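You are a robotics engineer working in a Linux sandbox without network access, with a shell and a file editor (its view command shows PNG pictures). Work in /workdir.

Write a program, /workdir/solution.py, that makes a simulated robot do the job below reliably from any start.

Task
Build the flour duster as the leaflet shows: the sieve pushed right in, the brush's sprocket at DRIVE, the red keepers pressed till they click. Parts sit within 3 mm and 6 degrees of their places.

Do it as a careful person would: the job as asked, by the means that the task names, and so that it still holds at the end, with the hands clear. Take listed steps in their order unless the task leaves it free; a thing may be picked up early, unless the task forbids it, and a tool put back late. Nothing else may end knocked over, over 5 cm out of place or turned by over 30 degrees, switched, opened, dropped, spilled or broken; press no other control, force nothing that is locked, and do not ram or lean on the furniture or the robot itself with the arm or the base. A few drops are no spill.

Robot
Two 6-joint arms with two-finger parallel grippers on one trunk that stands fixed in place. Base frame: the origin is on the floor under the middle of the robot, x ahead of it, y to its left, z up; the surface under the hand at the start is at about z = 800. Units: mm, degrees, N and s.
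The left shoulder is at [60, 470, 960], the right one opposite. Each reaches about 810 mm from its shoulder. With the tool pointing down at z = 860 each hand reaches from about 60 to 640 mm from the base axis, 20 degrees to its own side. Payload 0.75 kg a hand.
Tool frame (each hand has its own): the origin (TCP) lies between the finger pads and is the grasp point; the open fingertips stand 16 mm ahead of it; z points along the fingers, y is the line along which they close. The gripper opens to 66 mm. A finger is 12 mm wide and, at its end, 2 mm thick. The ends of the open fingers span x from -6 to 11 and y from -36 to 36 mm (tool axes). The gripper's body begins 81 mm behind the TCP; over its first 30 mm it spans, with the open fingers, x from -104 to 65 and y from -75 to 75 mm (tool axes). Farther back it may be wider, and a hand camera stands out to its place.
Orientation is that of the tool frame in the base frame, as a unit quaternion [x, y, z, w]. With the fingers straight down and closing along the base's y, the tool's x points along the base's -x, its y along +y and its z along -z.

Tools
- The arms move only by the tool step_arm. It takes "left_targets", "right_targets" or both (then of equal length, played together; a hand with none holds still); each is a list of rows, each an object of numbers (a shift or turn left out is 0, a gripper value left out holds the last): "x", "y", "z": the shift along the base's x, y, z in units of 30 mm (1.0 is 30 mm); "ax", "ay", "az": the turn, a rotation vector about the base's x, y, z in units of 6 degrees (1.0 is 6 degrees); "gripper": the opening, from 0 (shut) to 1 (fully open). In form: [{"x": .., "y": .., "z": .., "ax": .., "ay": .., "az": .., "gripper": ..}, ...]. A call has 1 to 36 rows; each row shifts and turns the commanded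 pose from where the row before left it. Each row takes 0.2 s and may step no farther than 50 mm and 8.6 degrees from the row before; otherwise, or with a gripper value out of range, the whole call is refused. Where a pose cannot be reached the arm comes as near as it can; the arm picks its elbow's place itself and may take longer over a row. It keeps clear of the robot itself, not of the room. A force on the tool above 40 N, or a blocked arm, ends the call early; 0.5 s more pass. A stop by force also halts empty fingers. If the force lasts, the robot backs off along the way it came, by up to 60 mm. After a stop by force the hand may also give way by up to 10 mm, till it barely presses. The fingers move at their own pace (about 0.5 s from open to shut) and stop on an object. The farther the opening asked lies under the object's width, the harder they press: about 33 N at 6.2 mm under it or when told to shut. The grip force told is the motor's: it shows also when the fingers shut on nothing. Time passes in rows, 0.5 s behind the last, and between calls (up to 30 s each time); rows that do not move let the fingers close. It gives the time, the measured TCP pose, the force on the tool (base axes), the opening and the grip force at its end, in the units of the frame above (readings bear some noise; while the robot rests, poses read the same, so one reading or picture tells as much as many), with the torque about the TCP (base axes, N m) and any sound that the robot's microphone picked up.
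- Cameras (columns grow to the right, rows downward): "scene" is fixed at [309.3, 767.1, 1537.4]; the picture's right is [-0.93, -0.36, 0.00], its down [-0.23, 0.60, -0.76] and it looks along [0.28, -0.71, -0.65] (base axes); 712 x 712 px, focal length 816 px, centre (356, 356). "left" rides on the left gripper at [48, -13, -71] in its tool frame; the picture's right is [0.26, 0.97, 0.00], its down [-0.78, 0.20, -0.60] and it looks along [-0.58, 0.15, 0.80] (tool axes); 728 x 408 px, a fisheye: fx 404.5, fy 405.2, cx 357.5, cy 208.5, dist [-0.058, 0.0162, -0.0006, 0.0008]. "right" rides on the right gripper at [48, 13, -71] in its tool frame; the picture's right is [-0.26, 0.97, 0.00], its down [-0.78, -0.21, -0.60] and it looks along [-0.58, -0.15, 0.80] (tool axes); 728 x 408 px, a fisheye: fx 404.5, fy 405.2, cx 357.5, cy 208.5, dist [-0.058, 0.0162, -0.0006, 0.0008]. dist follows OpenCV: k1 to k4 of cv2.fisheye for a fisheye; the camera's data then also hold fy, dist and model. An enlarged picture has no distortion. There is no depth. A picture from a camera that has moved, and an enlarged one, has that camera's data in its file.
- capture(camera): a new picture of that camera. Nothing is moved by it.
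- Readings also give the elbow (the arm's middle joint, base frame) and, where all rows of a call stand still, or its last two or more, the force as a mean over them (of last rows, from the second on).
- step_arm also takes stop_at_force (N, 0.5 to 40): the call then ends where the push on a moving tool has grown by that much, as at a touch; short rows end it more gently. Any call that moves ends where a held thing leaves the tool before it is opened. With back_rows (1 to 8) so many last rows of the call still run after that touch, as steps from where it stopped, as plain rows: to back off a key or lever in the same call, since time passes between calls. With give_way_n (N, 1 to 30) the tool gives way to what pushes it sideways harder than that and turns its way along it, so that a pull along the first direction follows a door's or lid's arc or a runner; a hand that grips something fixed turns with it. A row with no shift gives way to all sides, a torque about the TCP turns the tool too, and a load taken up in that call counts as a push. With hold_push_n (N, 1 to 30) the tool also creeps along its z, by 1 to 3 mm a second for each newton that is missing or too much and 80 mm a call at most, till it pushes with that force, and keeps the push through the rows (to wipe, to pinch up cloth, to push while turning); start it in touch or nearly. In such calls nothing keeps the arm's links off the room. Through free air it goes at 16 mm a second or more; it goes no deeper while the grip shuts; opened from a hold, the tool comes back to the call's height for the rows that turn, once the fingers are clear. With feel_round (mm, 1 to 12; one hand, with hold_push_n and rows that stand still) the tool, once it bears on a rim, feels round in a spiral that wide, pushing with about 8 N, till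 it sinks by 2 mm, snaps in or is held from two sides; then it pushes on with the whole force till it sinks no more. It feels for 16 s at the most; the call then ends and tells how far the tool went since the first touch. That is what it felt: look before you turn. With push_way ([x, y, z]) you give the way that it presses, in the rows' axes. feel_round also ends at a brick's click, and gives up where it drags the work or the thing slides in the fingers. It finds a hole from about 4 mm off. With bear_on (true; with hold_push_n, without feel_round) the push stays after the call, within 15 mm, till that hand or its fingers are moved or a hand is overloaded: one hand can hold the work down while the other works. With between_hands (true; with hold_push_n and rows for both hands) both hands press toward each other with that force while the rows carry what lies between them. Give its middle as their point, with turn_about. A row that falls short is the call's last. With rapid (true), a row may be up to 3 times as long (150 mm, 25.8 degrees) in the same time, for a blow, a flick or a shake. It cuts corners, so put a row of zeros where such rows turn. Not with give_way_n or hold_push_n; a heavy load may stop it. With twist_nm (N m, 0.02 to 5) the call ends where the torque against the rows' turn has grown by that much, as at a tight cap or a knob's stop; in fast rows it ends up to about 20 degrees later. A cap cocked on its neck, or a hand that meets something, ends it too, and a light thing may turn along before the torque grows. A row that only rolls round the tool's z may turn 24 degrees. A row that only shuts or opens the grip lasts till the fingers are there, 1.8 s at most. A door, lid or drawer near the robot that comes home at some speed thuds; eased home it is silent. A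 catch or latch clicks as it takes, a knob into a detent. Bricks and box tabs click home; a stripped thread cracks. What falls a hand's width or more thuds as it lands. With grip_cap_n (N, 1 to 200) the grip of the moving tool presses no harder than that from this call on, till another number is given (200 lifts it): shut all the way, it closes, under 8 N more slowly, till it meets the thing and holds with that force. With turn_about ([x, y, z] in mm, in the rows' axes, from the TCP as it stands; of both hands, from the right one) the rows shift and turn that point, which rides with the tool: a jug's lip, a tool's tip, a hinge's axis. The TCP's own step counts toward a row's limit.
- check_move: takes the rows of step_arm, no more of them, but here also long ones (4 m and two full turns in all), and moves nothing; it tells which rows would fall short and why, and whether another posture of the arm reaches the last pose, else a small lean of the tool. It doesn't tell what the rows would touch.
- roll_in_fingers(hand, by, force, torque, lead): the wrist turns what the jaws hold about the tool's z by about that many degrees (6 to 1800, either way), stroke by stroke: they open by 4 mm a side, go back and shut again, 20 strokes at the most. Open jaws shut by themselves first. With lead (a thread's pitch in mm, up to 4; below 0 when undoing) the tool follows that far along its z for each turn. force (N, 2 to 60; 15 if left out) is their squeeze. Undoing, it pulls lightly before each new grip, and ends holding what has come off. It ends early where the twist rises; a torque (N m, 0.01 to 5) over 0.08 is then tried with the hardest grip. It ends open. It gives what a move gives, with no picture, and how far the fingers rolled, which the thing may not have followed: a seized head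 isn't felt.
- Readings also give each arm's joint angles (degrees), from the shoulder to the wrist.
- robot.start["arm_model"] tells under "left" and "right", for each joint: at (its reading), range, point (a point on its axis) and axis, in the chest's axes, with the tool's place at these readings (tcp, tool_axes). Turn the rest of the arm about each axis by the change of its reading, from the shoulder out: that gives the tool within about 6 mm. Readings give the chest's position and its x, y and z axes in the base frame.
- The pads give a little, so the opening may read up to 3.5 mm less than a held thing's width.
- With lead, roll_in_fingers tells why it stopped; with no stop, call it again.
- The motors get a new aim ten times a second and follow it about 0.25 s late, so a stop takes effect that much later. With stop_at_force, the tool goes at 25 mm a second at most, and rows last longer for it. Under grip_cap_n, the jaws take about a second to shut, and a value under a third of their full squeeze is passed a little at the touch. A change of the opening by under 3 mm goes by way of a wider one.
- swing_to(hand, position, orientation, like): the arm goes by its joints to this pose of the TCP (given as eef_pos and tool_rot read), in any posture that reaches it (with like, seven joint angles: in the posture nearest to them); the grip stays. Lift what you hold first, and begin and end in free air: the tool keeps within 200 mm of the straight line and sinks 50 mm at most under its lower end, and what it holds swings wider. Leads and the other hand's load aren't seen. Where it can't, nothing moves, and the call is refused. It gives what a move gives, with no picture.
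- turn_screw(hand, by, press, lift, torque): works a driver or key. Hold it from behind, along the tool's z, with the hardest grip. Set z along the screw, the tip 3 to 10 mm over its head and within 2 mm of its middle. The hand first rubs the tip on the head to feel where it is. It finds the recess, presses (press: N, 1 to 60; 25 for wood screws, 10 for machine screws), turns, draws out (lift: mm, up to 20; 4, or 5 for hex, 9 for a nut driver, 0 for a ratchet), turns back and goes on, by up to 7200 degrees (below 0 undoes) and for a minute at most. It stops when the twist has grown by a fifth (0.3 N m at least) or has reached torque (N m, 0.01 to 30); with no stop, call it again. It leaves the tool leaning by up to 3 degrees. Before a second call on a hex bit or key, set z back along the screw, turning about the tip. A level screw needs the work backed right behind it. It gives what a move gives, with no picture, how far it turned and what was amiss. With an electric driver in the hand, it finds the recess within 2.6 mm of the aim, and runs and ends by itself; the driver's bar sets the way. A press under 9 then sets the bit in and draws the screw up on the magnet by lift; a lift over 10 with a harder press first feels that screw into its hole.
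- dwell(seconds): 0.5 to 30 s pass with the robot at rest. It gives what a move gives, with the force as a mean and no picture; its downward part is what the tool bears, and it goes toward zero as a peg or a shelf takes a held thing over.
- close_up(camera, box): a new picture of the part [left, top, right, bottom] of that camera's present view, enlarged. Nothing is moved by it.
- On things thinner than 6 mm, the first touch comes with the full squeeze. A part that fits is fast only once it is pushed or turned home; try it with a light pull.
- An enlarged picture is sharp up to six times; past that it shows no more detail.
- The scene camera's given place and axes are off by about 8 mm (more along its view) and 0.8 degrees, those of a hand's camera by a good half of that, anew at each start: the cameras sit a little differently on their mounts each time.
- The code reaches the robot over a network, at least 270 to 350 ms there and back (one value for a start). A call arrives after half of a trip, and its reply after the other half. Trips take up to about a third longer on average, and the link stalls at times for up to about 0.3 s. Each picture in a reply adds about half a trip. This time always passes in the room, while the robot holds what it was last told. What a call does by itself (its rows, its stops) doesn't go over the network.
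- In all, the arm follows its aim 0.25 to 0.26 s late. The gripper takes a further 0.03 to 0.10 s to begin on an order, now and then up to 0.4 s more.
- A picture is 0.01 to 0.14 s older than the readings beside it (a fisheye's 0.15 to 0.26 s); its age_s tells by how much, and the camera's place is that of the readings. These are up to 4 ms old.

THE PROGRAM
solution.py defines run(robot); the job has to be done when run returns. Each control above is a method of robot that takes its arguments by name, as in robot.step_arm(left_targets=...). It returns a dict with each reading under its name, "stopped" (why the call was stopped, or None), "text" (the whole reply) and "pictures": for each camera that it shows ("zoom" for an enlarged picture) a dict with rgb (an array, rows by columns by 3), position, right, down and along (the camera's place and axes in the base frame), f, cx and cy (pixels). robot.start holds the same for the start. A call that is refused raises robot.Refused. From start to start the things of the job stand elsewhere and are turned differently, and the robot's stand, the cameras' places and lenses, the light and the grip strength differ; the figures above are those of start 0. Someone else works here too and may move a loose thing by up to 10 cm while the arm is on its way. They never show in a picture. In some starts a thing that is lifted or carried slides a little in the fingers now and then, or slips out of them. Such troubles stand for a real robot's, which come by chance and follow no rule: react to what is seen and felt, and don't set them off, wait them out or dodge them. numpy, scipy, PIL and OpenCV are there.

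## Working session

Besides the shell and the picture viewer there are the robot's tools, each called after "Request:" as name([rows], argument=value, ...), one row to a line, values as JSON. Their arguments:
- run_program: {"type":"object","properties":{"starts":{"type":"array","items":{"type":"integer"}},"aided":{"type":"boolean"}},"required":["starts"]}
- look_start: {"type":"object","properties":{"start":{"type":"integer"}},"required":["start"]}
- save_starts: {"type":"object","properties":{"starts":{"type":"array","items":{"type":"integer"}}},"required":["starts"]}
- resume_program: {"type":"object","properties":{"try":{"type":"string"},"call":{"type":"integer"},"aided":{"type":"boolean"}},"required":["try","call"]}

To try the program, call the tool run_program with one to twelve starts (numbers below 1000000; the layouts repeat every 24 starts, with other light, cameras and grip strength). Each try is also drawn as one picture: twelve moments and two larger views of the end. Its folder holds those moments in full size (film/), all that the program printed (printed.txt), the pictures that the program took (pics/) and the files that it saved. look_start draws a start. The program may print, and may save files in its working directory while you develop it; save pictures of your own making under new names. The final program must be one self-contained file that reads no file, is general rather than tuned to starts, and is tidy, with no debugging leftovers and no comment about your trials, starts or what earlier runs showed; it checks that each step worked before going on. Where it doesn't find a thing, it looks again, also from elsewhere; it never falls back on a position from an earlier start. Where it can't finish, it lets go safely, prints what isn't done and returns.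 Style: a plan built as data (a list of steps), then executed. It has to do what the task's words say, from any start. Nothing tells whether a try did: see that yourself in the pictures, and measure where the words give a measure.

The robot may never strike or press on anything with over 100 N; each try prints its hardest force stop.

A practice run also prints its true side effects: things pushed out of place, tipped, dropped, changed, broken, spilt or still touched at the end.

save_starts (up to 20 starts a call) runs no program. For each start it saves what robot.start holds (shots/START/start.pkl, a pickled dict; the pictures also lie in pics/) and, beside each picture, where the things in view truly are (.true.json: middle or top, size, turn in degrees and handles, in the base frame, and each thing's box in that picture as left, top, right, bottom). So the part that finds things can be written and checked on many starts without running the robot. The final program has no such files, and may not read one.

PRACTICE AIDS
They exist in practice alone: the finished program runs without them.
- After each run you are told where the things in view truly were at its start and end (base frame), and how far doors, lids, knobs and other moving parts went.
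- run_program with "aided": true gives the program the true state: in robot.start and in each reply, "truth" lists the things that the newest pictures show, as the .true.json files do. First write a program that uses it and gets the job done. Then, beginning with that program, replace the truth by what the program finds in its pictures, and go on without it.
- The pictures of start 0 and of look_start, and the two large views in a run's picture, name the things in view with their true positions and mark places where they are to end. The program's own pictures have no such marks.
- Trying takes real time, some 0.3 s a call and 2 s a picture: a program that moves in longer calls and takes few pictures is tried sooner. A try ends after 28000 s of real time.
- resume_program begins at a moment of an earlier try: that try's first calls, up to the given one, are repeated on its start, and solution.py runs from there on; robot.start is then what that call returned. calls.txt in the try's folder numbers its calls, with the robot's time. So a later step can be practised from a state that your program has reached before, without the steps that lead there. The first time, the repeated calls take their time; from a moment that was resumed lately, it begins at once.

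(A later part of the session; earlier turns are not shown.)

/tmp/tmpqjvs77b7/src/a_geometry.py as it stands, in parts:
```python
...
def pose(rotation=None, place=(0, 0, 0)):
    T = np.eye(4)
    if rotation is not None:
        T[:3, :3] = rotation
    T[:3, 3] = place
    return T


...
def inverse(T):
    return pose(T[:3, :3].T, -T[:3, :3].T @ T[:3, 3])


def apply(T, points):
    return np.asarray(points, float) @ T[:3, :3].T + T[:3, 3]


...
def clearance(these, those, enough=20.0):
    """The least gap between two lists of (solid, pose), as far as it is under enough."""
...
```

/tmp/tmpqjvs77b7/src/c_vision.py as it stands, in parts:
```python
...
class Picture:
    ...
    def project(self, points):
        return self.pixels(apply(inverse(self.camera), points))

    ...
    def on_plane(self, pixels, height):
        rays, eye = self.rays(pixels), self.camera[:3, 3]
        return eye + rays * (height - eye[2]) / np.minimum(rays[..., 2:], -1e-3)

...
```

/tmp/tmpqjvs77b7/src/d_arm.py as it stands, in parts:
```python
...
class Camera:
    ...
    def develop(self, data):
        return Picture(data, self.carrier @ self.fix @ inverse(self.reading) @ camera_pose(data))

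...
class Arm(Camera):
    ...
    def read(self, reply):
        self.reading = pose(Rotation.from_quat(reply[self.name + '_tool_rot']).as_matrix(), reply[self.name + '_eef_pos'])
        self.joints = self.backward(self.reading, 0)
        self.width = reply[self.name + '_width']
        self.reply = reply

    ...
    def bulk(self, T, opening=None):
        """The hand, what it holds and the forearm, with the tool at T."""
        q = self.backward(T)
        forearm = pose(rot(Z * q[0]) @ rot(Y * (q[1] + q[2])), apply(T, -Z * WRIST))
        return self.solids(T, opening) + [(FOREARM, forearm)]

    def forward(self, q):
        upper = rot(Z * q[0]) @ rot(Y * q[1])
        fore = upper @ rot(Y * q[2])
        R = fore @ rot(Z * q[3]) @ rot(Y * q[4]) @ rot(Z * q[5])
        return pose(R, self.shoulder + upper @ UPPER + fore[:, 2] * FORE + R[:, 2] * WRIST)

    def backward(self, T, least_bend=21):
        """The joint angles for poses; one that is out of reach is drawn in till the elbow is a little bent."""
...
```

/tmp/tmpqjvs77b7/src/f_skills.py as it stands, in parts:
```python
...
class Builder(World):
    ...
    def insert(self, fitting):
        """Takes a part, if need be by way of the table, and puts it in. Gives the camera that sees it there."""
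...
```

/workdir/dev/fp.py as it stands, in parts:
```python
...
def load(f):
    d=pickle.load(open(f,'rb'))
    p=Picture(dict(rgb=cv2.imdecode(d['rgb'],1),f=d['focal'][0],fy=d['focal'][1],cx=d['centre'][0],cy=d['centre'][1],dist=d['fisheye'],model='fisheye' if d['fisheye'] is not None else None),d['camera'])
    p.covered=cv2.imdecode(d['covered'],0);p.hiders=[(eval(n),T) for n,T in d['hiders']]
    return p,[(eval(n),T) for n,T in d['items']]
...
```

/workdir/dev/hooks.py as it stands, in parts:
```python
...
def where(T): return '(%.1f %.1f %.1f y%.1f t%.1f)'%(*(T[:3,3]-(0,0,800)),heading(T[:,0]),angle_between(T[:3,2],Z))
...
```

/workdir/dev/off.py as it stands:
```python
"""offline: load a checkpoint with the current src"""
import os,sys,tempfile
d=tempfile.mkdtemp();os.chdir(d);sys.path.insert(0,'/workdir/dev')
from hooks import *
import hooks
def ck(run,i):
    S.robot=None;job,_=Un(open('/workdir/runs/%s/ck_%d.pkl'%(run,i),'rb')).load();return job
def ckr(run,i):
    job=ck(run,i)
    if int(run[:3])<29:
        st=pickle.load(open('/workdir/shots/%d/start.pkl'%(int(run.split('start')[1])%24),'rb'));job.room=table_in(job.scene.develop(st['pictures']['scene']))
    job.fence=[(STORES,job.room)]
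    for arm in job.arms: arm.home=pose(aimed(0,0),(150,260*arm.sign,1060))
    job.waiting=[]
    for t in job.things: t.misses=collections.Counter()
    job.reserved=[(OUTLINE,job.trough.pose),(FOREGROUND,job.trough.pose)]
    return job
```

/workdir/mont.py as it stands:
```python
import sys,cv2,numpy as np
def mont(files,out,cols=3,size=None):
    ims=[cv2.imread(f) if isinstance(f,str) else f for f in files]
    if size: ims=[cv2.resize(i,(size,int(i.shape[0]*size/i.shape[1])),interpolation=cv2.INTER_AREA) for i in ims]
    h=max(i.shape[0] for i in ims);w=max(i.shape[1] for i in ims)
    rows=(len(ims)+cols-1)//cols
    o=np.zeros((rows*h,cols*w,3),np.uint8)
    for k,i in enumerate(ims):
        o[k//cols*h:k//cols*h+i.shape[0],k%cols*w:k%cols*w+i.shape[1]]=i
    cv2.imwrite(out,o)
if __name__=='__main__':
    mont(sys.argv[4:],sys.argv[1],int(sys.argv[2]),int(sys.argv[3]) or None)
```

```bash
cd /workdir && sed -n '/step 12/,$p' runs/030_start7/trace.txt | cut -c1-200
```

```text
[274 670s] == step 12 put the lid on
[277 680s] spot lid right 1.62 (434.4 -287.6 -0.8 y96.6 t0.5) err [-2.5 -2.8 -0.8] y1 tilt 0 0.9s
[277 680s] take lid right w14 pad [ 0.  0. 22.] tilt 23 q [  15.   23.  108.   30.   50. -102.]
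[279 686s] refine lid edges 0.45 rating 1.66 (433.2 -285.9 -0.3 y96.3 t0.4) moved 2.1 0.8 err [-3.8 -0.9 -0.3] y0 tilt 0
[281 690s]   push lag [-0.5  1.4  0.9] F [2.5, -0.2, 3.5] w 33.9
[282 691s]   reach 1 [-0.5 -0.7 -0.9] (1.3, 2)
[283 692s]   took w 13.3
[284 694s] insert lid q [60. 35. 69. -9. 55. 25.]
[287 703s] trough by left 0.44 moved [ 0.3 -0.6 -0.7  0.   0.1  0.1] (371.1 25.4 -0.4 y-140.2 t0.0) err [-2.9 -2.5 -0.4] y-0 tilt 0
[287 703s] hold lid True 0.39 w13.5 moved [ 3.4 -1.1 11.9  0.3 -1.4  0.4] err [-2.7 -2.8 -0.1] y-0 tilt 2
[287 703s]   ray [-0.04, 0.87, -0.49]
[289 712s] trough by left 0.51 moved [ 2.2  0.5 -0.7  0.1  0.2 -0.1] (370.2 23.7 -1.1 y-140.3 t0.2) err [-4.  -4.3 -1.1] y-0 tilt 0
[289 712s] hold lid True 0.29 w13.5 moved [ 4.  -1.1  0.4 -0.1 -0.4 -0.1] err [-5.6 -5.9 -1.9] y-0 tilt 2
[289 712s]   ray [0.86, 0.26, -0.43]
[292 722s] SOUND pop
[301 740s]   home_in True 12 [-0.3 -0.8  0.5] [-0.1 -0.   0.4]
[304 743s] trough by left 0.51 moved [ 0.1  0.2 -0.6 -0.  -0.1  0. ] (370.1 23.5 -1.7 y-140.2 t0.1) err [-4.  -4.5 -1.7] y-0 tilt 0
[304 743s]   ray [0.85, 0.25, -0.46]
[304 743s] INSPECT lid left 0.34 [-1.3  0.3  1.   1.2 -0.1  0. ] err [-3.1 -3.4 -0.7] y-0 tilt 0
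[304 743s]   ray [0.85, 0.25, -0.46]
[307 756s] trough by right 0.43 moved [-2.1 -2.1  2.   0.2  0.3  0.3] (371.0 26.5 0.3 y-140.0 t0.5) err [-3.4 -1.6  0.3] y0 tilt 0
[307 756s]   ray [-0.6, 0.2, -0.78]
[307 756s] INSPECT lid right 0.41 [-2.2 -0.9 -0.3 -1.1 -0.   0. ] err [-3.2 -1.5  0. ] y0 tilt 0
[307 756s]   ray [-0.6, 0.2, -0.78]
[307 756s]   MISFIT [0.3 2.7] [-2.7 -0.4  0.3  0.1 -0.1  0. ]
[309 764s] trough by right 0.69 moved [-0.   0.6 -0.5 -0.3 -0.4  0. ] (370.5 26.0 -0.1 y-139.9 t0.1) err [-3.5 -2.1 -0.1] y0 tilt 0
[309 764s]   ray [-0.36, -0.62, -0.69]
[309 764s] INSPECT lid right 0.39 [-2.2  0.2 -0.5  1.2 -0.2 -0.1] err [-3.1 -1.7 -0.6] y-0 tilt 0
[309 764s]   ray [-0.36, -0.62, -0.69]
[309 764s]   MISFIT [0.2 2.7] [-2.6 -0.4  0.2  0.4 -0.1 -0. ]
[309 764s] PRINT put the lid on: the lid does not sit in its place
[313 772s] spot trough right 1.86 (370.6 26.1 0.1 y-140.0 t0.2) err [-3.3 -2.   0.1] y0 tilt 0 1.2s
[315 776s] spot lid right 1.65 (369.6 24.7 80.2 y40.1 t0.5) err [-2.5 -1.1  0.2] y0 tilt 0 1.1s
[315 776s] move_aside 1.2s
[315 776s] take lid right w14 pad [ 0.  0. 22.] tilt 22 q [ 61.  35.  70. -10.  55.  25.]
[317 781s] refine lid edges 0.40 rating 1.54 (369.4 24.6 80.7 y39.9 t0.5) moved 0.6 1.0 err [-2.5 -1.5  0.7] y-0 tilt 0
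[321 788s]   reach 3 [ 2.  -0.7  1.3] (2,)
[322 789s]   push lag [ 0.8 -1.6 -5.6] F [-4.2, -6.9, 0.5] w 33.9
[323 791s]   reach 1 [-0.7  0.3 -1.3] (1.3, 2)
[324 792s]   took w 13.1
[325 794s] set_down lid (475.0 -70.0 0.0 y45.0 t0.0) q [44. 39. 79.  0. 40. -1.]
[327 797s] hold lid True 0.39 w13.1 moved [ 0.3 -0.5  0.2  0.4 -0.1 -0.1] err [-2.4 -1.5  0.2] y0 tilt 1
[328 800s]   reach 1 [-1.8 -0.2 -0.9] (3,)
[329 802s]   push lag [-0.9  0.5 -0.4] F [2.0, 1.0, 5.3] w 13.1
[335 814s] trough by left 0.55 moved [ 0.2  1.7 -1.8 -0.1 -0.2 -0.3] (371.1 25.0 -1.6 y-140.2 t0.2) err [-2.7 -3.  -1.6] y-0 tilt 0
[335 814s]   ray [0.12, 0.61, -0.78]
[335 814s] INSPECT keeper left 0.69 [ 0.  -0.5  0.5 -0.5 -0.6  0.5] err [-2.2 -3.2 -1.3] y0 tilt 0
[335 814s]   ray [0.12, 0.61, -0.78]
[335 814s]   MISFIT [0.5 0.6] [ 0.  -0.5  0.5 -0.5 -0.6  0.5]
[335 814s] PRESS AGAIN
[335 814s] take keeper left w15 pad [ 0.   0.  22.5] tilt 15 q [-45.  31.  78.  -1.  55.   6.]
[337 820s] refine keeper edges 0.60 rating 1.70 (444.0 85.0 60.4 y40.2 t0.0) moved 1.2 0.6 err [-2.  -3.  -0.1] y0 tilt 0
[339 824s]   reach 1 [ 0.7 -0.1  0.2] (2,)
[340 825s]   push lag [0.8 0.1 2. ] F [-4.4, 2.6, 2.0] w 30.9
[341 826s]   reach 1 [ 0.7 -0.1 -1.1] (1.3, 2)
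[342 828s] SOUND pop
[342 828s]   took w 14.0
[344 831s] SOUND snap
[344 831s]   push lag [-0.2  0.5 -6.5] F [0.2, -0.8, 12.4] w 13.9
[349 838s] trough by left 0.61 moved [-0.4  0.1  0.5  0.   0.  -0. ] (371.5 25.3 -1.1 y-140.3 t0.2) err [-2.4 -2.7 -1.1] y-0 tilt 0
[349 838s]   ray [0.11, 0.58, -0.81]
[349 838s] INSPECT keeper left 0.67 [-0.  -0.3  0.6 -0.4 -0.4  0.3] err [-1.9 -2.9 -0.7] y0 tilt 0
[349 838s]   ray [0.11, 0.58, -0.81]
[349 838s]   MISFIT [0.6 0.4] [-0.  -0.3  0.6 -0.4 -0.4  0.3]
[352 847s] trough by right 0.55 moved [ 0.3 -1.1  0.5 -0.1  0.6  0.2] (370.8 26.7 0.3 y-140.0 t0.4) err [-3.3 -1.6  0.3] y-0 tilt 0
[352 847s]   ray [-0.49, -0.07, -0.87]
[352 847s] INSPECT keeper right 0.70 [-0.1  0.1  0.9  0.2  0.2 -0.5] err [-3.4 -2.2  0.6] y0 tilt 0
[352 847s]   ray [-0.49, -0.07, -0.87]
[352 847s]   MISFIT [0.9 0.4] [-0.1  0.1  0.9  0.2  0.2 -0.5]
[352 847s] PRESS AGAIN
[352 847s] take keeper left w15 pad [ 0.   0.  22.5] tilt 15 q [-66.  35.  72.   5.  59. -18.]
[355 857s] refine keeper edges 0.65 rating 1.83 (299.7 -36.1 60.5 y-140.8 t0.3) moved 2.3 0.7 err [-2.4 -4.   0. ] y0 tilt 0
[357 861s]   push lag [-0.4 -1.2  1.8] F [-2.7, 5.4, 0.8] w 30.5
[359 863s]   reach 2 [ 0.7 -0.6  0.4] (1.3, 2)
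[360 865s] SOUND snap
[360 865s]   took w 14.2
[361 866s] SOUND pop
[362 868s] SOUND snap
[362 868s]   push lag [ 0.2  0.5 -5.9] F [0.5, -2.1, 10.2] w 14.2
[368 879s] trough by right 0.52 moved [ 0.3 -0.1  0.5  0.2 -0.2 -0.2] (370.7 26.1 0.6 y-140.2 t0.3) err [-3.5 -2.1  0.6] y-0 tilt 0
[368 879s]   ray [-0.62, -0.15, -0.77]
[368 879s] INSPECT keeper right 0.69 [-0.2  0.1  0.9 -0.3  0.5  0.9] err [-3.6 -2.3  1.1] y1 tilt 0
[368 879s]   ray [-0.62, -0.15, -0.77]
[368 879s]   MISFIT [0.9 0.7] [-0.2  0.1  0.9 -0.3  0.5  0.9]
[370 885s] spot lid right 1.67 (475.3 -71.0 0.4 y44.5 t0.8) err [-3.6 -2.2  0.4] y0 tilt 0 1.4s
[370 885s] take lid right w14 pad [ 0.  0. 22.] tilt 23 q [43. 38. 80.  2. 39. -2.]
[372 890s] refine lid edges 0.43 rating 1.60 (475.5 -70.3 0.5 y44.2 t0.9) moved 0.8 0.5 err [-3.3 -1.4  0.5] y0 tilt 0
[374 894s]   push lag [1.  0.9 0.8] F [-6.7, -6.3, 2.2] w 34.0
[375 895s]   reach 1 [ 0.5  0.3 -0.1] (1.3, 2)
[376 896s]   took w 13.2
[377 898s] insert lid q [ 61.  35.  70. -10.  55.  25.]
[380 908s] trough by left 0.50 moved [ 0.7  0.9 -2.   0.  -0.1 -0.2] (370.6 24.7 -1.5 y-140.4 t0.1) err [-3.5 -3.4 -1.5] y-0 tilt 0
[380 908s] hold lid True 0.41 w13.1 moved [ 2.8  0.6  8.7  0.  -1.   0.1] err [-3.  -0.6  0.5] y-0 tilt 2
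[380 908s]   ray [0.67, 0.6, -0.45]
[382 916s] trough by left 0.48 moved [-1.8 -0.4  0.6 -0.1 -0.1  0.1] (371.4 26.2 -0.9 y-140.3 t0.1) err [-2.5 -1.9 -0.9] y-0 tilt 0
[382 916s] hold lid True 0.49 w13.1 moved [ 1.  -2.   1.5  0.5  0.6 -0. ] err [-2.  -2.5 -0.3] y-0 tilt 2
[382 916s]   ray [-0.05, 0.73, -0.68]
[387 928s]   home_in True 5 [-0.7  0.6  3.7] [ 0.1 -0.3 -0. ]
[390 932s] trough by left 0.47 moved [ 0.2  0.2  0.4  0.2 -0.   0. ] (371.6 25.6 -0.4 y-140.2 t0.1) err [-2.5 -2.3 -0.4] y-0 tilt 0
[390 932s]   ray [-0.04, 0.7, -0.72]
[390 932s] INSPECT lid left 0.32 [-0.6 -0.3  0.1  0.5  0.2 -0.1] err [-1.6 -2.9 -0.4] y-0 tilt 0
[390 932s]   ray [-0.04, 0.7, -0.72]
[393 941s] trough by right 0.54 moved [ 0.4 -0.7  1.4 -0.2  0.   0.2] (370.6 26.2 0.9 y-140.1 t0.1) err [-3.4 -1.8  0.9] y-0 tilt 0
[393 941s]   ray [-0.56, -0.42, -0.72]
[393 941s] INSPECT lid right 0.39 [-1.  -0.2  1.2 -1.3  0.4  0.3] err [-3.1 -2.3  2.1] y0 tilt 0
[393 941s]   ray [-0.56, -0.42, -0.72]
[393 941s]   MISFIT [0.6 0.6] [-0.6  0.1  0.6 -0.4  0.3  0.1]
[393 941s] == step 13 take the hands away
[394 949s] == step 14 end
[394 949s] cpu 206
```

```bash
cd /workdir && cat dev/mv.py; python dev/mv.py 030_start7 289 302; python dev/mv.py 030_start10 256 271; ls runs/030_start10/film
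```

```text
import pickle,sys,numpy as np
def moves(d):
    f=open('/workdir/runs/%s/moves.pkl'%d,'rb');o=[]
    while True:
        try:o.append(pickle.load(f))
        except EOFError: return o
if __name__=='__main__':
    a,b=int(sys.argv[2]),int(sys.argv[3])
    for n,name,k,r in moves(sys.argv[1]):
        if a<=n<=b and name=='step_arm':
            h='left' if 'left_targets' in k else 'right';rows=k[h+'_targets']
            d=np.sum([[x.get(c,0) for c in('x','y','z','ax','ay','az')] for x in rows],0)*[30,30,30,6,6,6]
            print(n,h[0],len(rows),d.round(1),r[h+'_eef_pos'],'F',r[h+'_contact_force'],'M',r[h+'_torque'],'w',r[h+'_width'],r['stopped'] or '',*[(q,v) for q,v in r.items() if 'sound' in q])
290 r 5 [-0.3 -2.8 -9.5  0.6  1.9  0.1] [374.0, 28.0, 933.9] F [0.1, 1.5, 2.0] M [-0.19, 0.01, -0.02] w 13.5 
291 r 6 [-3.5 -0.9  0.6 -0.1  0.1  0.2] [369.5, 29.1, 932.4] F [3.3, 7.9, 7.6] M [-0.18, 0.21, 0.04] w 13.3 
292 r 6 [ 0.9 -1.4  1.7 -0.1  0.  -0.1] [370.5, 25.4, 928.8] F [3.7, 7.4, 1.3] M [-0.08, -0.01, -0.02] w 13.3 
293 r 6 [-0.1  0.9  3.   0.2 -0.1 -0. ] [369.9, 25.0, 930.2] F [4.6, 5.5, 0.2] M [-0.1, 0.0, 0.04] w 13.3 
294 r 6 [ 0.2  1.1  2.2  0.3 -0.1 -0. ] [371.0, 25.9, 934.2] F [1.0, 3.3, 1.8] M [-0.25, 0.04, 0.02] w 13.3 
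295 r 5 [-0.2  1.   0.6  0.3 -0.1  0. ] [370.8, 26.1, 932.3] F [3.8, 6.1, 1.1] M [-0.21, 0.02, 0.0] w 13.3 
296 r 6 [-0.6  0.3  1.   0.   0.2 -0. ] [371.4, 28.8, 941.3] F [-0.3, 0.6, 2.4] M [-0.22, 0.03, -0.03] w 13.3 
297 r 5 [-1.3 -1.5 -5.8 -0.3  0.3  0. ] [369.3, 28.0, 933.3] F [2.3, 4.4, 2.6] M [0.16, -0.06, -0.04] w 13.3 
298 r 5 [ 0.5 -1.   0.5 -0.2  0.1  0. ] [369.2, 24.3, 930.3] F [2.1, 3.7, 3.5] M [-0.3, 0.13, -0.04] w 13.3 
299 r 6 [ 0.9  1.5  2.3  0.2 -0.3 -0.1] [370.8, 25.8, 933.1] F [1.9, 5.7, 1.2] M [-0.18, 0.01, 0.05] w 13.3 
300 r 6 [-0.6  0.1 -0.4 -0.2  0.2 -0. ] [372.1, 24.8, 937.1] F [1.3, 2.3, 2.3] M [-0.2, 0.04, -0.01] w 13.3 
301 r 5 [-0.5  1.6 -1.6  0.4 -0.2 -0.1] [370.5, 26.5, 935.0] F [0.6, 2.3, 2.7] M [-0.19, 0.04, 0.01] w 13.3 
302 r 1 [0 0 0 0 0 0] [370.3, 26.1, 933.4] F [1.5, 3.7, 3.3] M [-0.14, 0.13, -0.03] w 25.2 
256 l 27 [-310.7   83.    60.7   55.9   -1.6  118.5] [152.4, 259.5, 1065.9] F [3.0, -5.0, 4.2] M [0.07, 0.06, -0.01] w 66.1 
257 r 4 [-0.5  1.1 21.6 -1.9 -1.9 -1.6] [373.9, 37.5, 954.3] F [-2.5, -3.4, -3.9] M [0.11, -0.06, -0.07] w 54.9 
258 l 16 [ 177.5 -100.6  -15.    -7.   -22.   -96.6] [325.1, 162.3, 1046.5] F [-5.7, 5.2, -2.5] M [0.23, 0.12, 0.02] w 66.1 
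260 l 34 [-121.6 -147.5  -29.6   14.6  -21.4   72.2] [409.4, 160.5, 1017.7] F [-4.7, 7.6, -3.9] M [-0.1, 0.04, -0.06] w 66.1 
261 l 1 [0. 0. 0. 0. 0. 0.] [409.5, 160.6, 1017.8] F [-4.7, 7.2, -1.9] M [-0.08, 0.04, -0.06] w 66.1 
262 r 1 [0. 0. 0. 0. 0. 0.] [374.2, 37.4, 957.2] F [1.7, 1.5, -2.4] M [0.01, 0.01, 0.0] w 54.9 
263 l 29 [-134.3   12.9  -30.1  -51.8  -10.1  -24.4] [278.4, 175.2, 989.2] F [6.1, -5.6, 0.4] M [0.21, 0.16, -0.14] w 66.1 
265 l 11 [-126.1   85.6   72.7   33.9   12.7   30.2] [151.8, 261.0, 1061.4] F [1.3, 0.1, -4.8] M [-0.25, -0.05, -0.05] w 66.1 
266 r 2 [ -6.3   1.6 -22.1  -0.9   2.3   0.5] [368.5, 38.2, 946.3] F [0.3, 1.2, 2.4] M [-0.21, 0.02, 0.14] w 54.9 
267 l 16 [ 176.  -100.2  -17.6   -4.7  -22.3  -97.3] [324.6, 162.7, 1043.9] F [-3.6, 5.1, -3.8] M [0.19, 0.1, 0.0] w 66.1 
269 l 35 [-124.4 -147.7  -32.1   14.5  -21.5   72.2] [392.7, 143.5, 1010.0] F [-3.0, 6.1, -2.9] M [-0.05, -0.05, -0.04] w 66.1 stopped in row 31 (left hand): the force on the tool passed its limit at 40 N (the readings are from after the stop) (hand on the other arm); the commanded pose is now the measured one
270 l 1 [0. 0. 0. 0. 0. 0.] [392.8, 143.5, 1010.0] F [-3.6, 6.6, -3.0] M [-0.03, -0.13, -0.06] w 66.1 
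271 r 1 [0. 0. 0. 0. 0. 0.] [368.0, 38.6, 943.7] F [5.6, 5.6, 2.0] M [-0.1, 0.08, 0.1] w 54.9 
00_0s.png
01_21s.png
02_68s.png
03_87s.png
04_118s.png
05_153s.png
06_220s.png
07_273s.png
08_347s.png
09_439s.png
10_600s.png
11_681s.png
```

View /workdir/start0/pics/000_scene.png

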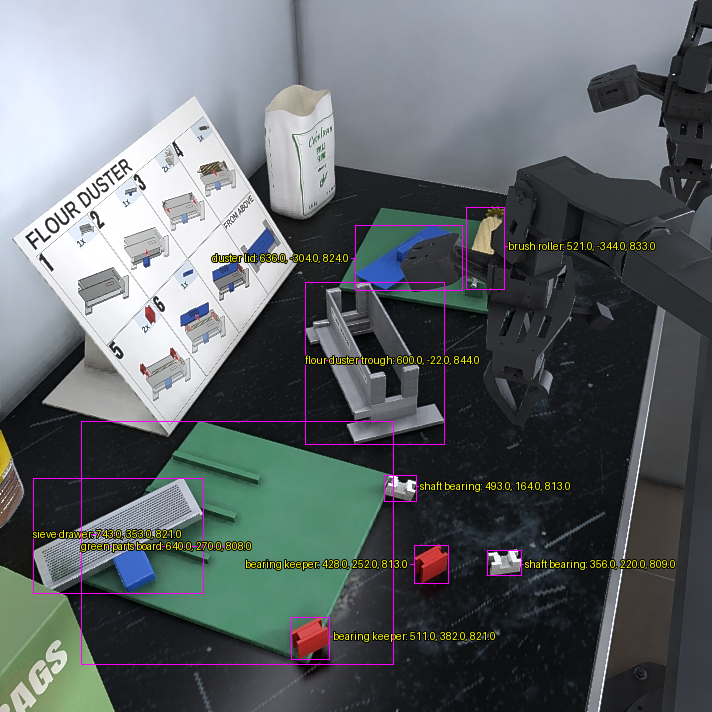

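```bash
cd /workdir && ls runs/030_start0/pics | tr '\n' ' ' | cut -c1-1500; python mont.py v/a.png 3 500 runs/030_start10/film/10_600s.png runs/030_start10/film/11_681s.png runs/030_start0/film/10*.png shots/4/pics/000_scene.png shots/8/pics/000_scene.png shots/16/pics/000_scene.png 2>&1 | tail -1; ls shots/4/pics
```

```text
000_left.json 000_left.png 000_right.json 000_right.png 000_scene.json 000_scene.png 002_left.json 002_left.png 005_right.json 005_right.png 009_scene.json 009_scene.png 010_zoom.json 010_zoom.png 011_zoom.json 011_zoom.png 014_left.json 014_left.png 016_zoom.json 016_zoom.png 020_zoom.json 020_zoom.png 023_zoom.json 023_zoom.png 027_right.json 027_right.png 030_zoom.json 030_zoom.png 033_zoom.json 033_zoom.png 036_zoom.json 036_zoom.png 039_scene.json 039_scene.png 040_scene.json 040_scene.png 041_scene.json 041_scene.png 042_zoom.json 042_zoom.png 043_zoom.json 043_zoom.png 044_zoom.json 044_zoom.png 045_zoom.json 045_zoom.png 047_zoom.json 047_zoom.png 048_zoom.json 048_zoom.png 050_zoom.json 050_zoom.png 053_zoom.json 053_zoom.png 056_zoom.json 056_zoom.png 063_zoom.json 063_zoom.png 072_left.json 072_left.png 086_zoom.json 086_zoom.png 088_zoom.json 088_zoom.png 094_zoom.json 094_zoom.png 098_zoom.json 098_zoom.png 104_zoom.json 104_zoom.png 108_zoom.json 108_zoom.png 113_zoom.json 113_zoom.png 117_zoom.json 117_zoom.png 
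000_left.json
000_left.png
000_left.true.json
000_right.json
000_right.png
000_right.true.json
000_scene.json
000_scene.png
000_scene.true.json
```

View /workdir/v/a.png

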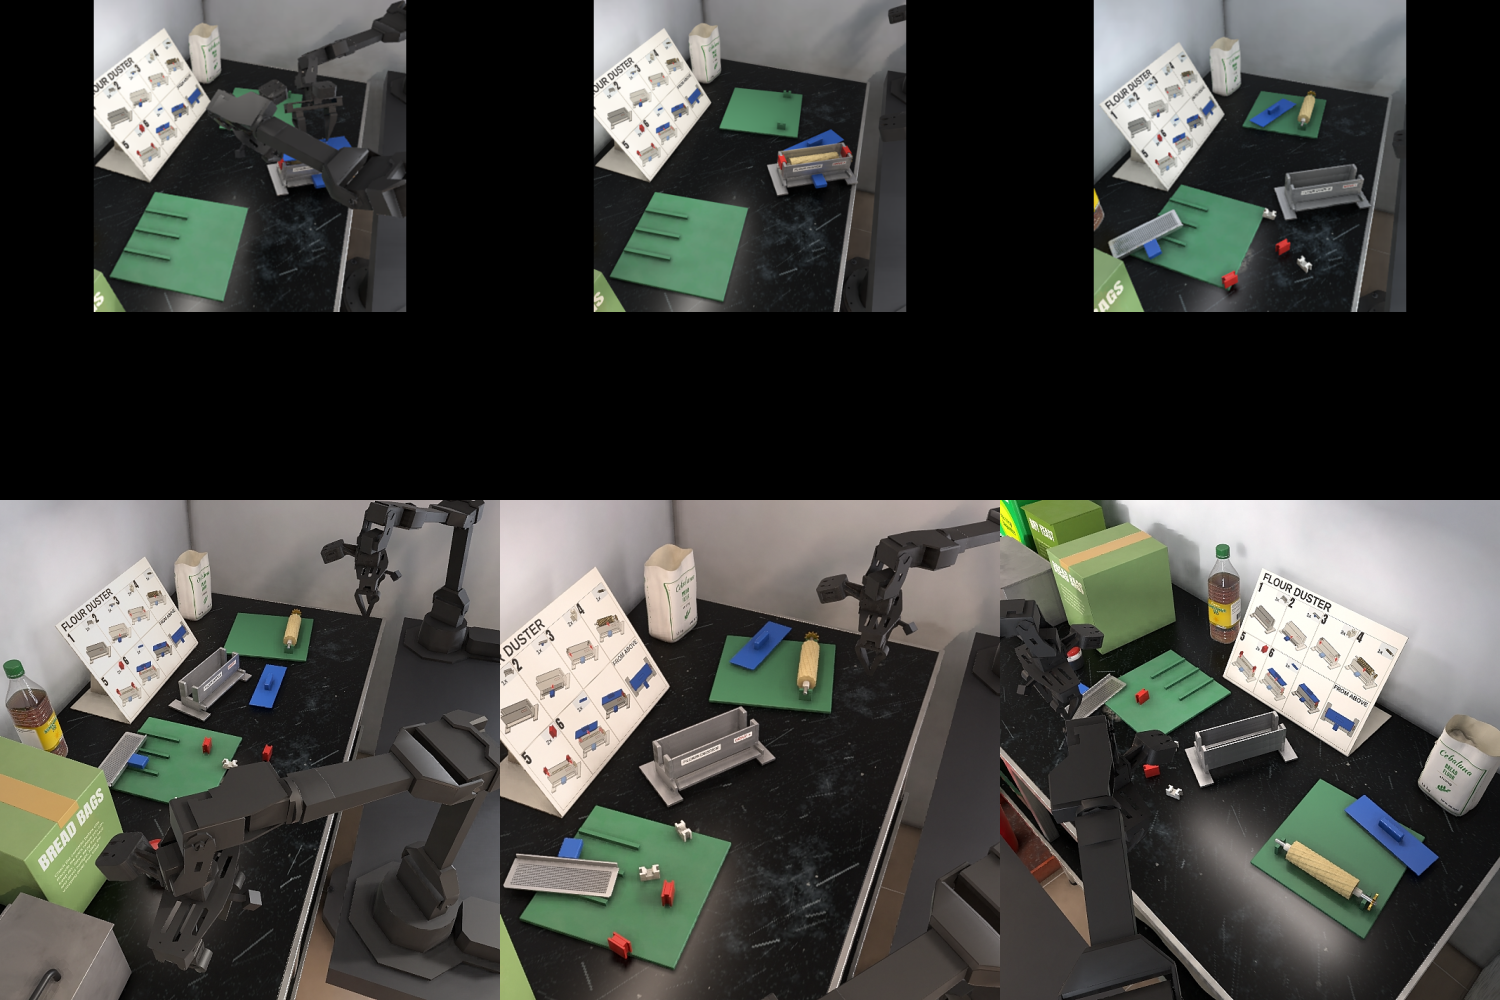

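```bash
cd /workdir && cat > dev/t33.py <<'EOF'
from off import *
ims=[]
B=eval(sys.argv[1]) if len(sys.argv)>1 else None
for run in ('030_start16','029_start4','030_start0','030_start17','030_start9','030_start7'):
    job=ck(run,4);s=int(run.split('start')[1])
    st=pickle.load(open('/workdir/shots/%d/start.pkl'%s,'rb'));p=job.scene.develop(st['pictures']['scene'])
    im=p.rgb[:,:,::-1].copy()
    for piece in (B or STORES.pieces):
        P=p.project(apply(job.room,piece))
        for i in range(8):
            for j in range(i):
                if (piece[i]!=piece[j]).sum()==1: cv2.line(im,tuple((P[i]*8).astype(int)),tuple((P[j]*8).astype(int)),(255,0,255),1,cv2.LINE_AA,3)
    ims.append(im)
cv2.imwrite('/workdir/v/a.png',cv2.resize(np.vstack([np.hstack(ims[:3]),np.hstack(ims[3:])]),None,fx=0.85,fy=0.85,interpolation=cv2.INTER_AREA))
EOF
python dev/t33.py
```

```text
(no output)
```

View /workdir/v/a.png

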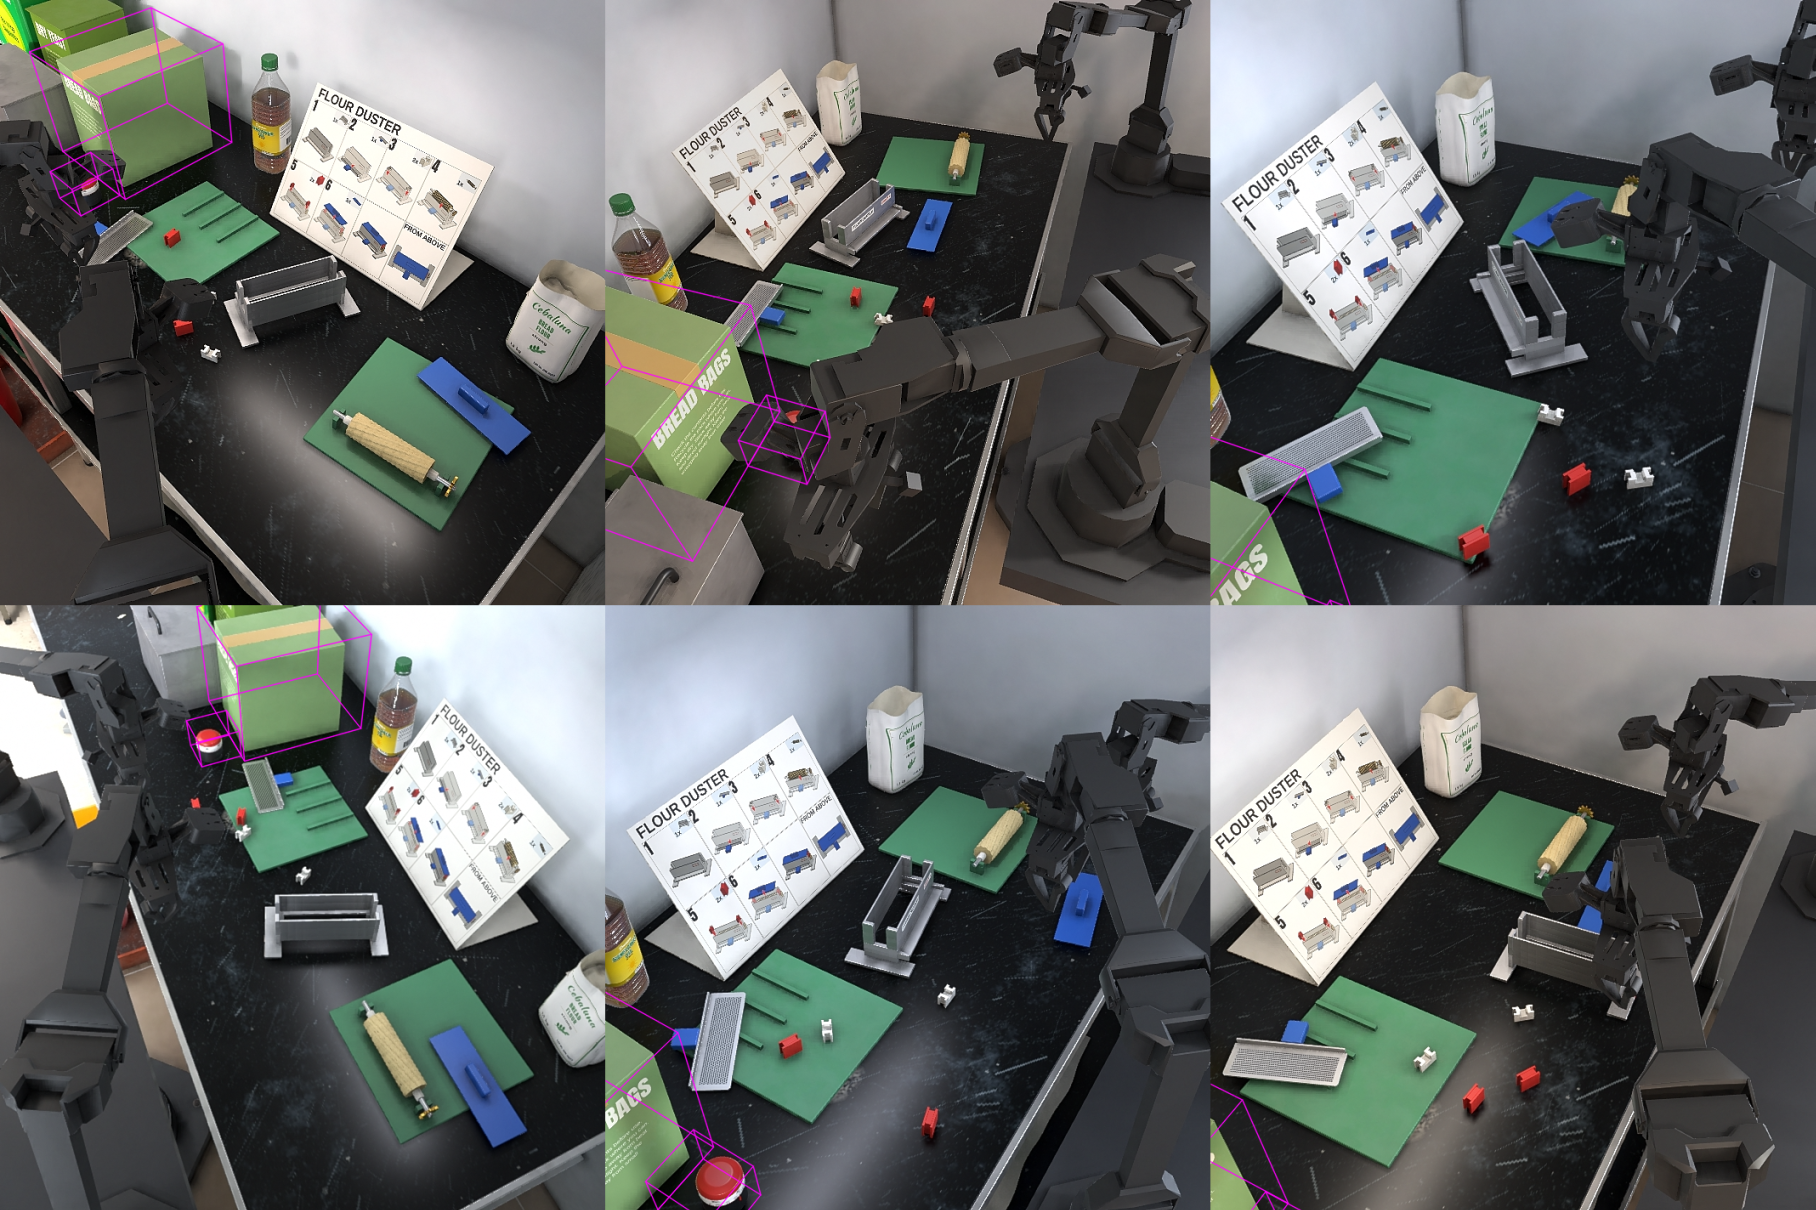

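```bash
cd /workdir && cat > dev/t34.py <<'EOF'
from off import *
P={}
for run in ('030_start16','029_start4','030_start0','030_start17','030_start9','030_start7'):
    job=ck(run,4);s=int(run.split('start')[1])
    st=pickle.load(open('/workdir/shots/%d/start.pkl'%s,'rb'));P[s]=(job.scene.develop(st['pictures']['scene']),job.room);print(s,where(job.room))
obs={'top near right':[(16,102,92),(17,238,63),(4,124,326),(0,54,510),(9,43,463)],'top far right':[(16,203,55),(17,344,39)],'bottom near right':[(16,127,188),(17,250,140)],'bottom far right':[(16,210,148),(17,340,117)],'top near left':[(16,60,55),(4,50,432)]}
for k,o in obs.items():
    f=lambda x:np.concatenate([P[s][0].project(apply(P[s][1],x))-np.array([u,v])/0.85 for s,u,v in o])
    r=least_squares(f,[400,1100,100]);print(k,r.x,r.fun)
for s,u,v in ((16,127,188),(17,250,140),(16,210,148),(17,340,117)): print(apply(inverse(P[s][1]),P[s][0].on_plane(np.array([u,v])/0.85,800)))
EOF
python dev/t34.py
```

```text
16 (297.6 -490.9 0.0 y0.3 t0.0)
4 (244.1 -641.3 0.0 y-0.3 t0.0)
0 (261.7 -586.0 0.0 y0.9 t0.0)
17 (256.2 -587.3 0.0 y0.6 t0.0)
9 (239.9 -485.0 0.0 y-0.6 t0.0)
7 (245.8 -638.7 0.0 y0.3 t0.0)
top near right [ 379.6 1122.   236.8] [ -3.7   5.9   1.7  -4.   -0.7   5.7   0.7   3.8   0.3 -12. ]
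top far right [ 590.5 1030.   286.7] [-0.1 -0.1  0.1  0.2]
bottom near right [ 406.5 1160.1  -28.9] [-1.7 -2.1  1.3  2.6]
bottom far right [ 686.7 1183.9  -57.1] [-2.1 -2.5  1.6  3.1]
top near left [ 380.9 1299.4  244.2] [-7.9 10.6 -5.5 -4.5]
[ 387.4 1116.4    0. ]
[ 395.5 1135.5   -0. ]
[ 633.2 1103.6    0. ]
[ 651.  1128.9    0. ]
```

```bash
cd /workdir && cat > dev/t35.py <<'EOF'
from off import *
sys.path.insert(0,'/workdir/dev');from mv import moves as mvs
job=ck('030_start10',12);M={n:(name,k,r) for n,name,k,r in mvs('030_start10')}
L,R=job.arms
for n in (254,260,269):
    prev=M[n-2][2];L.read(prev);R.read(prev);T=L.reading.copy();print(n,'right q',R.joints,prev['right_elbow'],prev['right_eef_pos'])
    for i,row in enumerate(M[n][1]['left_targets']):
        d=np.array([row.get(c,0) for c in('x','y','z','ax','ay','az')]);T=pose(rot(d[3:]*6)@T[:3,:3],T[:3,3]+d[:3]*30)
        if i%2==0 or i>24:
            A=L.forward(L.backward(T)+L.offsets);print(' ',i+1,T[:3,3],L.backward(T),'clear %.0f'%clearance(L.bulk(A,66),R.bulk(R.tcp),80))
    print(M[n][2]['left_eef_pos'],M[n][2]['left_joint angles'])
EOF
python dev/t35.py
```

```text
254 right q [ 46.9  46.2  48.1  36.8  78.9 -79.7] [235.1, -280.2, 1125.6] [372.6, 36.3, 942.7]
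  1 [ 309.8  138.8 1051.9] [-48.6   1.1  91.8  -9.4  73.   -5.9] clear 45
  3 [ 346.3  155.8 1047.4] [-42.2   4.8  88.1 -12.   75.8   6.8] clear 40
  5 [ 379.6  174.8 1042.5] [-36.2   8.4  84.4 -14.5  78.6  19.4] clear 36
  7 [ 397.1  179.9 1037.3] [-33.2  12.   80.7 -17.   81.5  32.1] clear 34
  9 [ 414.6  186.4 1031.9] [-30.2  15.6  76.9 -19.6  84.3  44.7] clear 36
  11 [ 431.8  194.5 1026.1] [-27.2  19.2  73.2 -22.1  87.2  57.3] clear 45
  13 [ 448.7  204.1 1020.1] [-24.2  22.8  69.5 -24.6  90.   69.9] clear 52
  15 [ 459.4  206.5 1013.9] [-22.4  26.4  65.8 -27.1  92.8  82.6] clear 57
  17 [ 458.5  193.  1007.4] [-23.1  30.   62.1 -29.7  95.7  95.2] clear 50
  19 [ 458.2  182.3 1000.7] [-23.5  33.5  58.4 -32.2  98.5 107.8] clear 46
[461.1, 180.6, 1000.6] [23.3, 35.7, 0.0, 55.2, 33.0, 100.9, -106.4]
260 right q [ 47.7  46.5  44.1  33.5  81.4 -74.7] [234.8, -278.0, 1123.6] [374.5, 37.0, 954.9]
  1 [ 347.1  180.7 1042.7] [-45.2  -1.2  96.4  -0.1  68.7  51.7] clear 40
  3 [ 388.1  220.9 1040. ] [-38.2   0.6  94.4   2.1  70.4  45. ] clear 45
  5 [ 423.4  266.9 1037.4] [-31.2   2.5  92.4   4.3  72.2  38.3] clear 48
  7 [ 452.4  317.8 1034.9] [-24.2   4.4  90.4   6.5  74.   31.6] clear 65
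  9 [ 467.5  347.9 1032.6] [-20.6   6.3  88.4   8.8  75.7  24.8] clear 80
  11 [ 468.3  335.3 1030.5] [-23.2   8.2  86.4  11.   77.5  18. ] clear 80
  13 [ 469.4  324.5 1028.5] [-25.5  10.   84.4  13.2  79.3  11.2] clear 80
  15 [ 470.2  313.4 1026.7] [-27.7  11.9  82.4  15.4  81.1   4.4] clear 74
  17 [ 470.5  302.  1025. ] [-30.   13.8  80.4  17.7  82.8  -2.4] clear 66
  19 [ 470.4  290.3 1023.5] [-32.3  15.7  78.4  19.9  84.6  -9.2] clear 57
  21 [ 469.9  278.3 1022.1] [-34.6  17.6  76.4  22.1  86.4 -16. ] clear 52
  23 [ 468.8  266.1 1020.9] [-36.9  19.4  74.4  24.3  88.2 -22.8] clear 37
  25 [ 462.6  245.4 1019.9] [-40.3  21.3  72.4  26.6  90.  -29.6] clear 27
  26 [ 441.5  207.4 1019.4] [-46.1  22.3  71.4  27.7  90.9 -33. ] clear -8
  27 [ 416.7  171.4 1018.9] [-51.9  23.2  70.4  28.8  91.8 -36.4] clear -33
  28 [ 388.4  137.6 1018.5] [-57.6  24.2  69.4  29.9  92.7 -39.8] clear -2
  29 [ 356.9  106.5 1018.1] [-63.4  25.2  68.3  31.   93.6 -43.2] clear -7
  30 [ 322.3   78.4 1017.8] [-69.2  26.2  67.2  32.1  94.6 -46.6] clear -2
  31 [ 285.    53.6 1017.4] [-74.9  27.2  66.2  33.3  95.5 -50. ] clear -19
  32 [ 245.3   32.3 1017.1] [-80.7  28.2  65.1  34.4  96.4 -53.4] clear 7
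  33 [ 203.5   14.8 1016.9] [-86.4  29.1  64.   35.5  97.4 -56.8] clear 36
  34 [ 203.5   14.8 1016.9] [-86.4  29.1  64.   35.5  97.4 -56.8] clear 36
[409.4, 160.5, 1017.7] [53.9, 24.5, 0.0, 69.1, -30.0, 93.3, 36.6]
269 right q [ 48.   46.9  45.4  34.4  81.  -75.1] [234.0, -276.5, 1121.9] [368.2, 38.4, 945.3]
  1 [ 346.4  180.1 1040.5] [-45.3  -1.3  96.9  -0.2  68.1  52.2] clear 41
  3 [ 386.   218.8 1037.7] [-38.5   0.5  95.    2.   69.8  45.6] clear 46
  5 [ 420.4  262.9 1034.9] [-31.7   2.3  93.1   4.1  71.5  39. ] clear 48
  7 [ 448.9  311.7 1032.4] [-25.    4.1  91.2   6.3  73.2  32.4] clear 57
  9 [ 466.4  348.2 1029.9] [-20.5   6.   89.3   8.4  74.9  25.8] clear 80
  11 [ 467.   335.9 1027.6] [-23.    7.8  87.4  10.6  76.6  19.1] clear 80
  13 [ 467.9  325.3 1025.4] [-25.2   9.6  85.5  12.8  78.3  12.5] clear 80
  15 [ 468.6  314.4 1023.4] [-27.5  11.4  83.6  14.9  80.    5.8] clear 76
  17 [ 468.8  303.3 1021.6] [-29.7  13.2  81.8  17.1  81.7  -0.9] clear 71
  19 [ 468.7  292.  1019.9] [-32.   15.1  79.9  19.3  83.4  -7.5] clear 62
  21 [ 468.1  280.4 1018.4] [-34.2  16.9  78.   21.4  85.1 -14.2] clear 53
  23 [ 467.1  268.5 1017. ] [-36.4  18.7  76.1  23.6  86.9 -20.9] clear 40
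  25 [ 465.5  256.3 1015.8] [-38.7  20.5  74.2  25.8  88.6 -27.5] clear 33
  26 [ 455.6  234.5 1015.2] [-42.   21.4  73.2  26.8  89.5 -30.9] clear 20
  27 [ 434.1  198.2 1014.7] [-47.7  22.4  72.3  27.9  90.3 -34.2] clear -15
  28 [ 409.2  163.8 1014.2] [-53.3  23.3  71.3  29.   91.2 -37.5] clear -4
  29 [ 381.1  131.7 1013.7] [-58.9  24.2  70.3  30.1  92.1 -40.9] clear -9
  30 [ 349.9  102.1 1013.3] [-64.5  25.2  69.3  31.2  93.  -44.2] clear -11
  31 [ 316.    75.4 1012.9] [-70.1  26.1  68.3  32.2  93.9 -47.5] clear -45
  32 [ 279.6   51.8 1012.5] [-75.7  27.1  67.3  33.3  94.8 -50.9] clear -17
  33 [ 240.8   31.6 1012.2] [-81.3  28.   66.3  34.4  95.6 -54.2] clear 10
  34 [ 200.2   15.  1011.8] [-86.9  29.   65.3  35.5  96.5 -57.5] clear 38
  35 [ 200.2   15.  1011.8] [-86.9  29.   65.3  35.5  96.5 -57.5] clear 38
[392.7, 143.5, 1010.0] [57.4, 25.8, 0.0, 69.3, -31.6, 94.0, 42.4]
```

```bash
cd /workdir && for d in runs/029_* runs/030_*; do echo "$d $(sed -n '/step 12/,$p' $d/trace.txt | grep "hold lid\|MISFIT\|took\|home_in" | sed -e 's/.*hold lid True \([0-9.]*\).*/h\1/' -e 's/.*MISFIT \[[^]]*\]//' -e 's/.*took w/w/' -e 's/.*home_in/HI/' | tr '\n' ' ' | tr -s ' ' | cut -c1-230)"; done
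```

```text
runs/029_start4 w 13.2 h0.40 h0.38 HI True 6 [ 0.4 -0.3 1. ] [-0.2 0.1 -0.2] [-0.5 0.1 0.9 -0.1 0.4 -0.1] 
runs/029_start6 w 55.0 h0.49 h0.41 HI False 14 [ 0.4 -1.6 2.5] [-0.1 -0. 0.1] h0.49 h0.41 HI True 2 [-0.6 -0. -1.3] [-0.1 0.2 -0.1] [ 0.4 0.1 0.6 -0.5 -0.4 -0.4] 
runs/030_start0 
runs/030_start10 w 55.4 w 55.0 h0.45 h0.43 h0.54 h0.53 
runs/030_start12 w 13.0 h0.44 h0.38 HI True 10 [ 0.1 0.1 -0. ] [-0.1 0.3 0.2] [ 0.3 -0.4 0.9 -0.2 0.4 0.1] 
runs/030_start13 w 55.2 h0.44 h0.44 HI True 3 [-0.2 -0.4 1.8] [-0.1 -0.2 0. ] [-0.5 -0. 0.3 -0.4 0.2 -0. ] 
runs/030_start14 w 55.1 h0.47 h0.42 HI True 6 [-0.2 0.5 1.4] [-0.2 -0.3 -0.1] [ 0.2 -0.1 0.4 0.1 0.5 0.4] 
runs/030_start16 w 55.4 h0.36 w 13.2 h0.39 h0.40 HI True 4 [-0.7 -0.2 2.8] [ 0.1 -0.1 -0.2] [-1.1 0.5 0.4 0.9 -0.1 -0.2] 
runs/030_start17 w 55.2 h0.42 h0.49 HI True 3 [-0.2 0.2 3.3] [-0.1 -0.3 0.4] [-0.4 0.1 0.3 0. -0.1 -0.3] 
runs/030_start18 w 13.1 h0.38 h0.39 HI True 5 [-0.8 -0.3 -0.8] [-0. -0. 0.4] [-0.9 -0. 1. 1.7 0. 0.1] 
runs/030_start20 w 13.3 h0.44 h0.45 HI True 2 [-0.5 0.4 -1.6] [0.2 0.1 0.2] [-0.6 -0.2 0.3 -0.2 0.2 -0.1] 
runs/030_start7 w 13.3 h0.39 h0.29 HI True 12 [-0.3 -0.8 0.5] [-0.1 -0. 0.4] [-2.7 -0.4 0.3 0.1 -0.1 0. ] [-2.6 -0.4 0.2 0.4 -0.1 -0. ] w 13.1 h0.39 [ 0. -0.5 0.5 -0.5 -0.6 0.5] w 14.0 [-0. -0.3 0.6 -0.4 -0.4 0.3] [-0.1 0.1 0.9 0.2 0.2 -0.5] w 14
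runs/030_start8 w 13.3 h0.37 h0.44 HI True 11 [-0.1 -0.7 0.1] [ 0. -0.2 -0.1] [-0.5 0.1 0.3 0. -0.5 -0.2] 
runs/030_start9 
```

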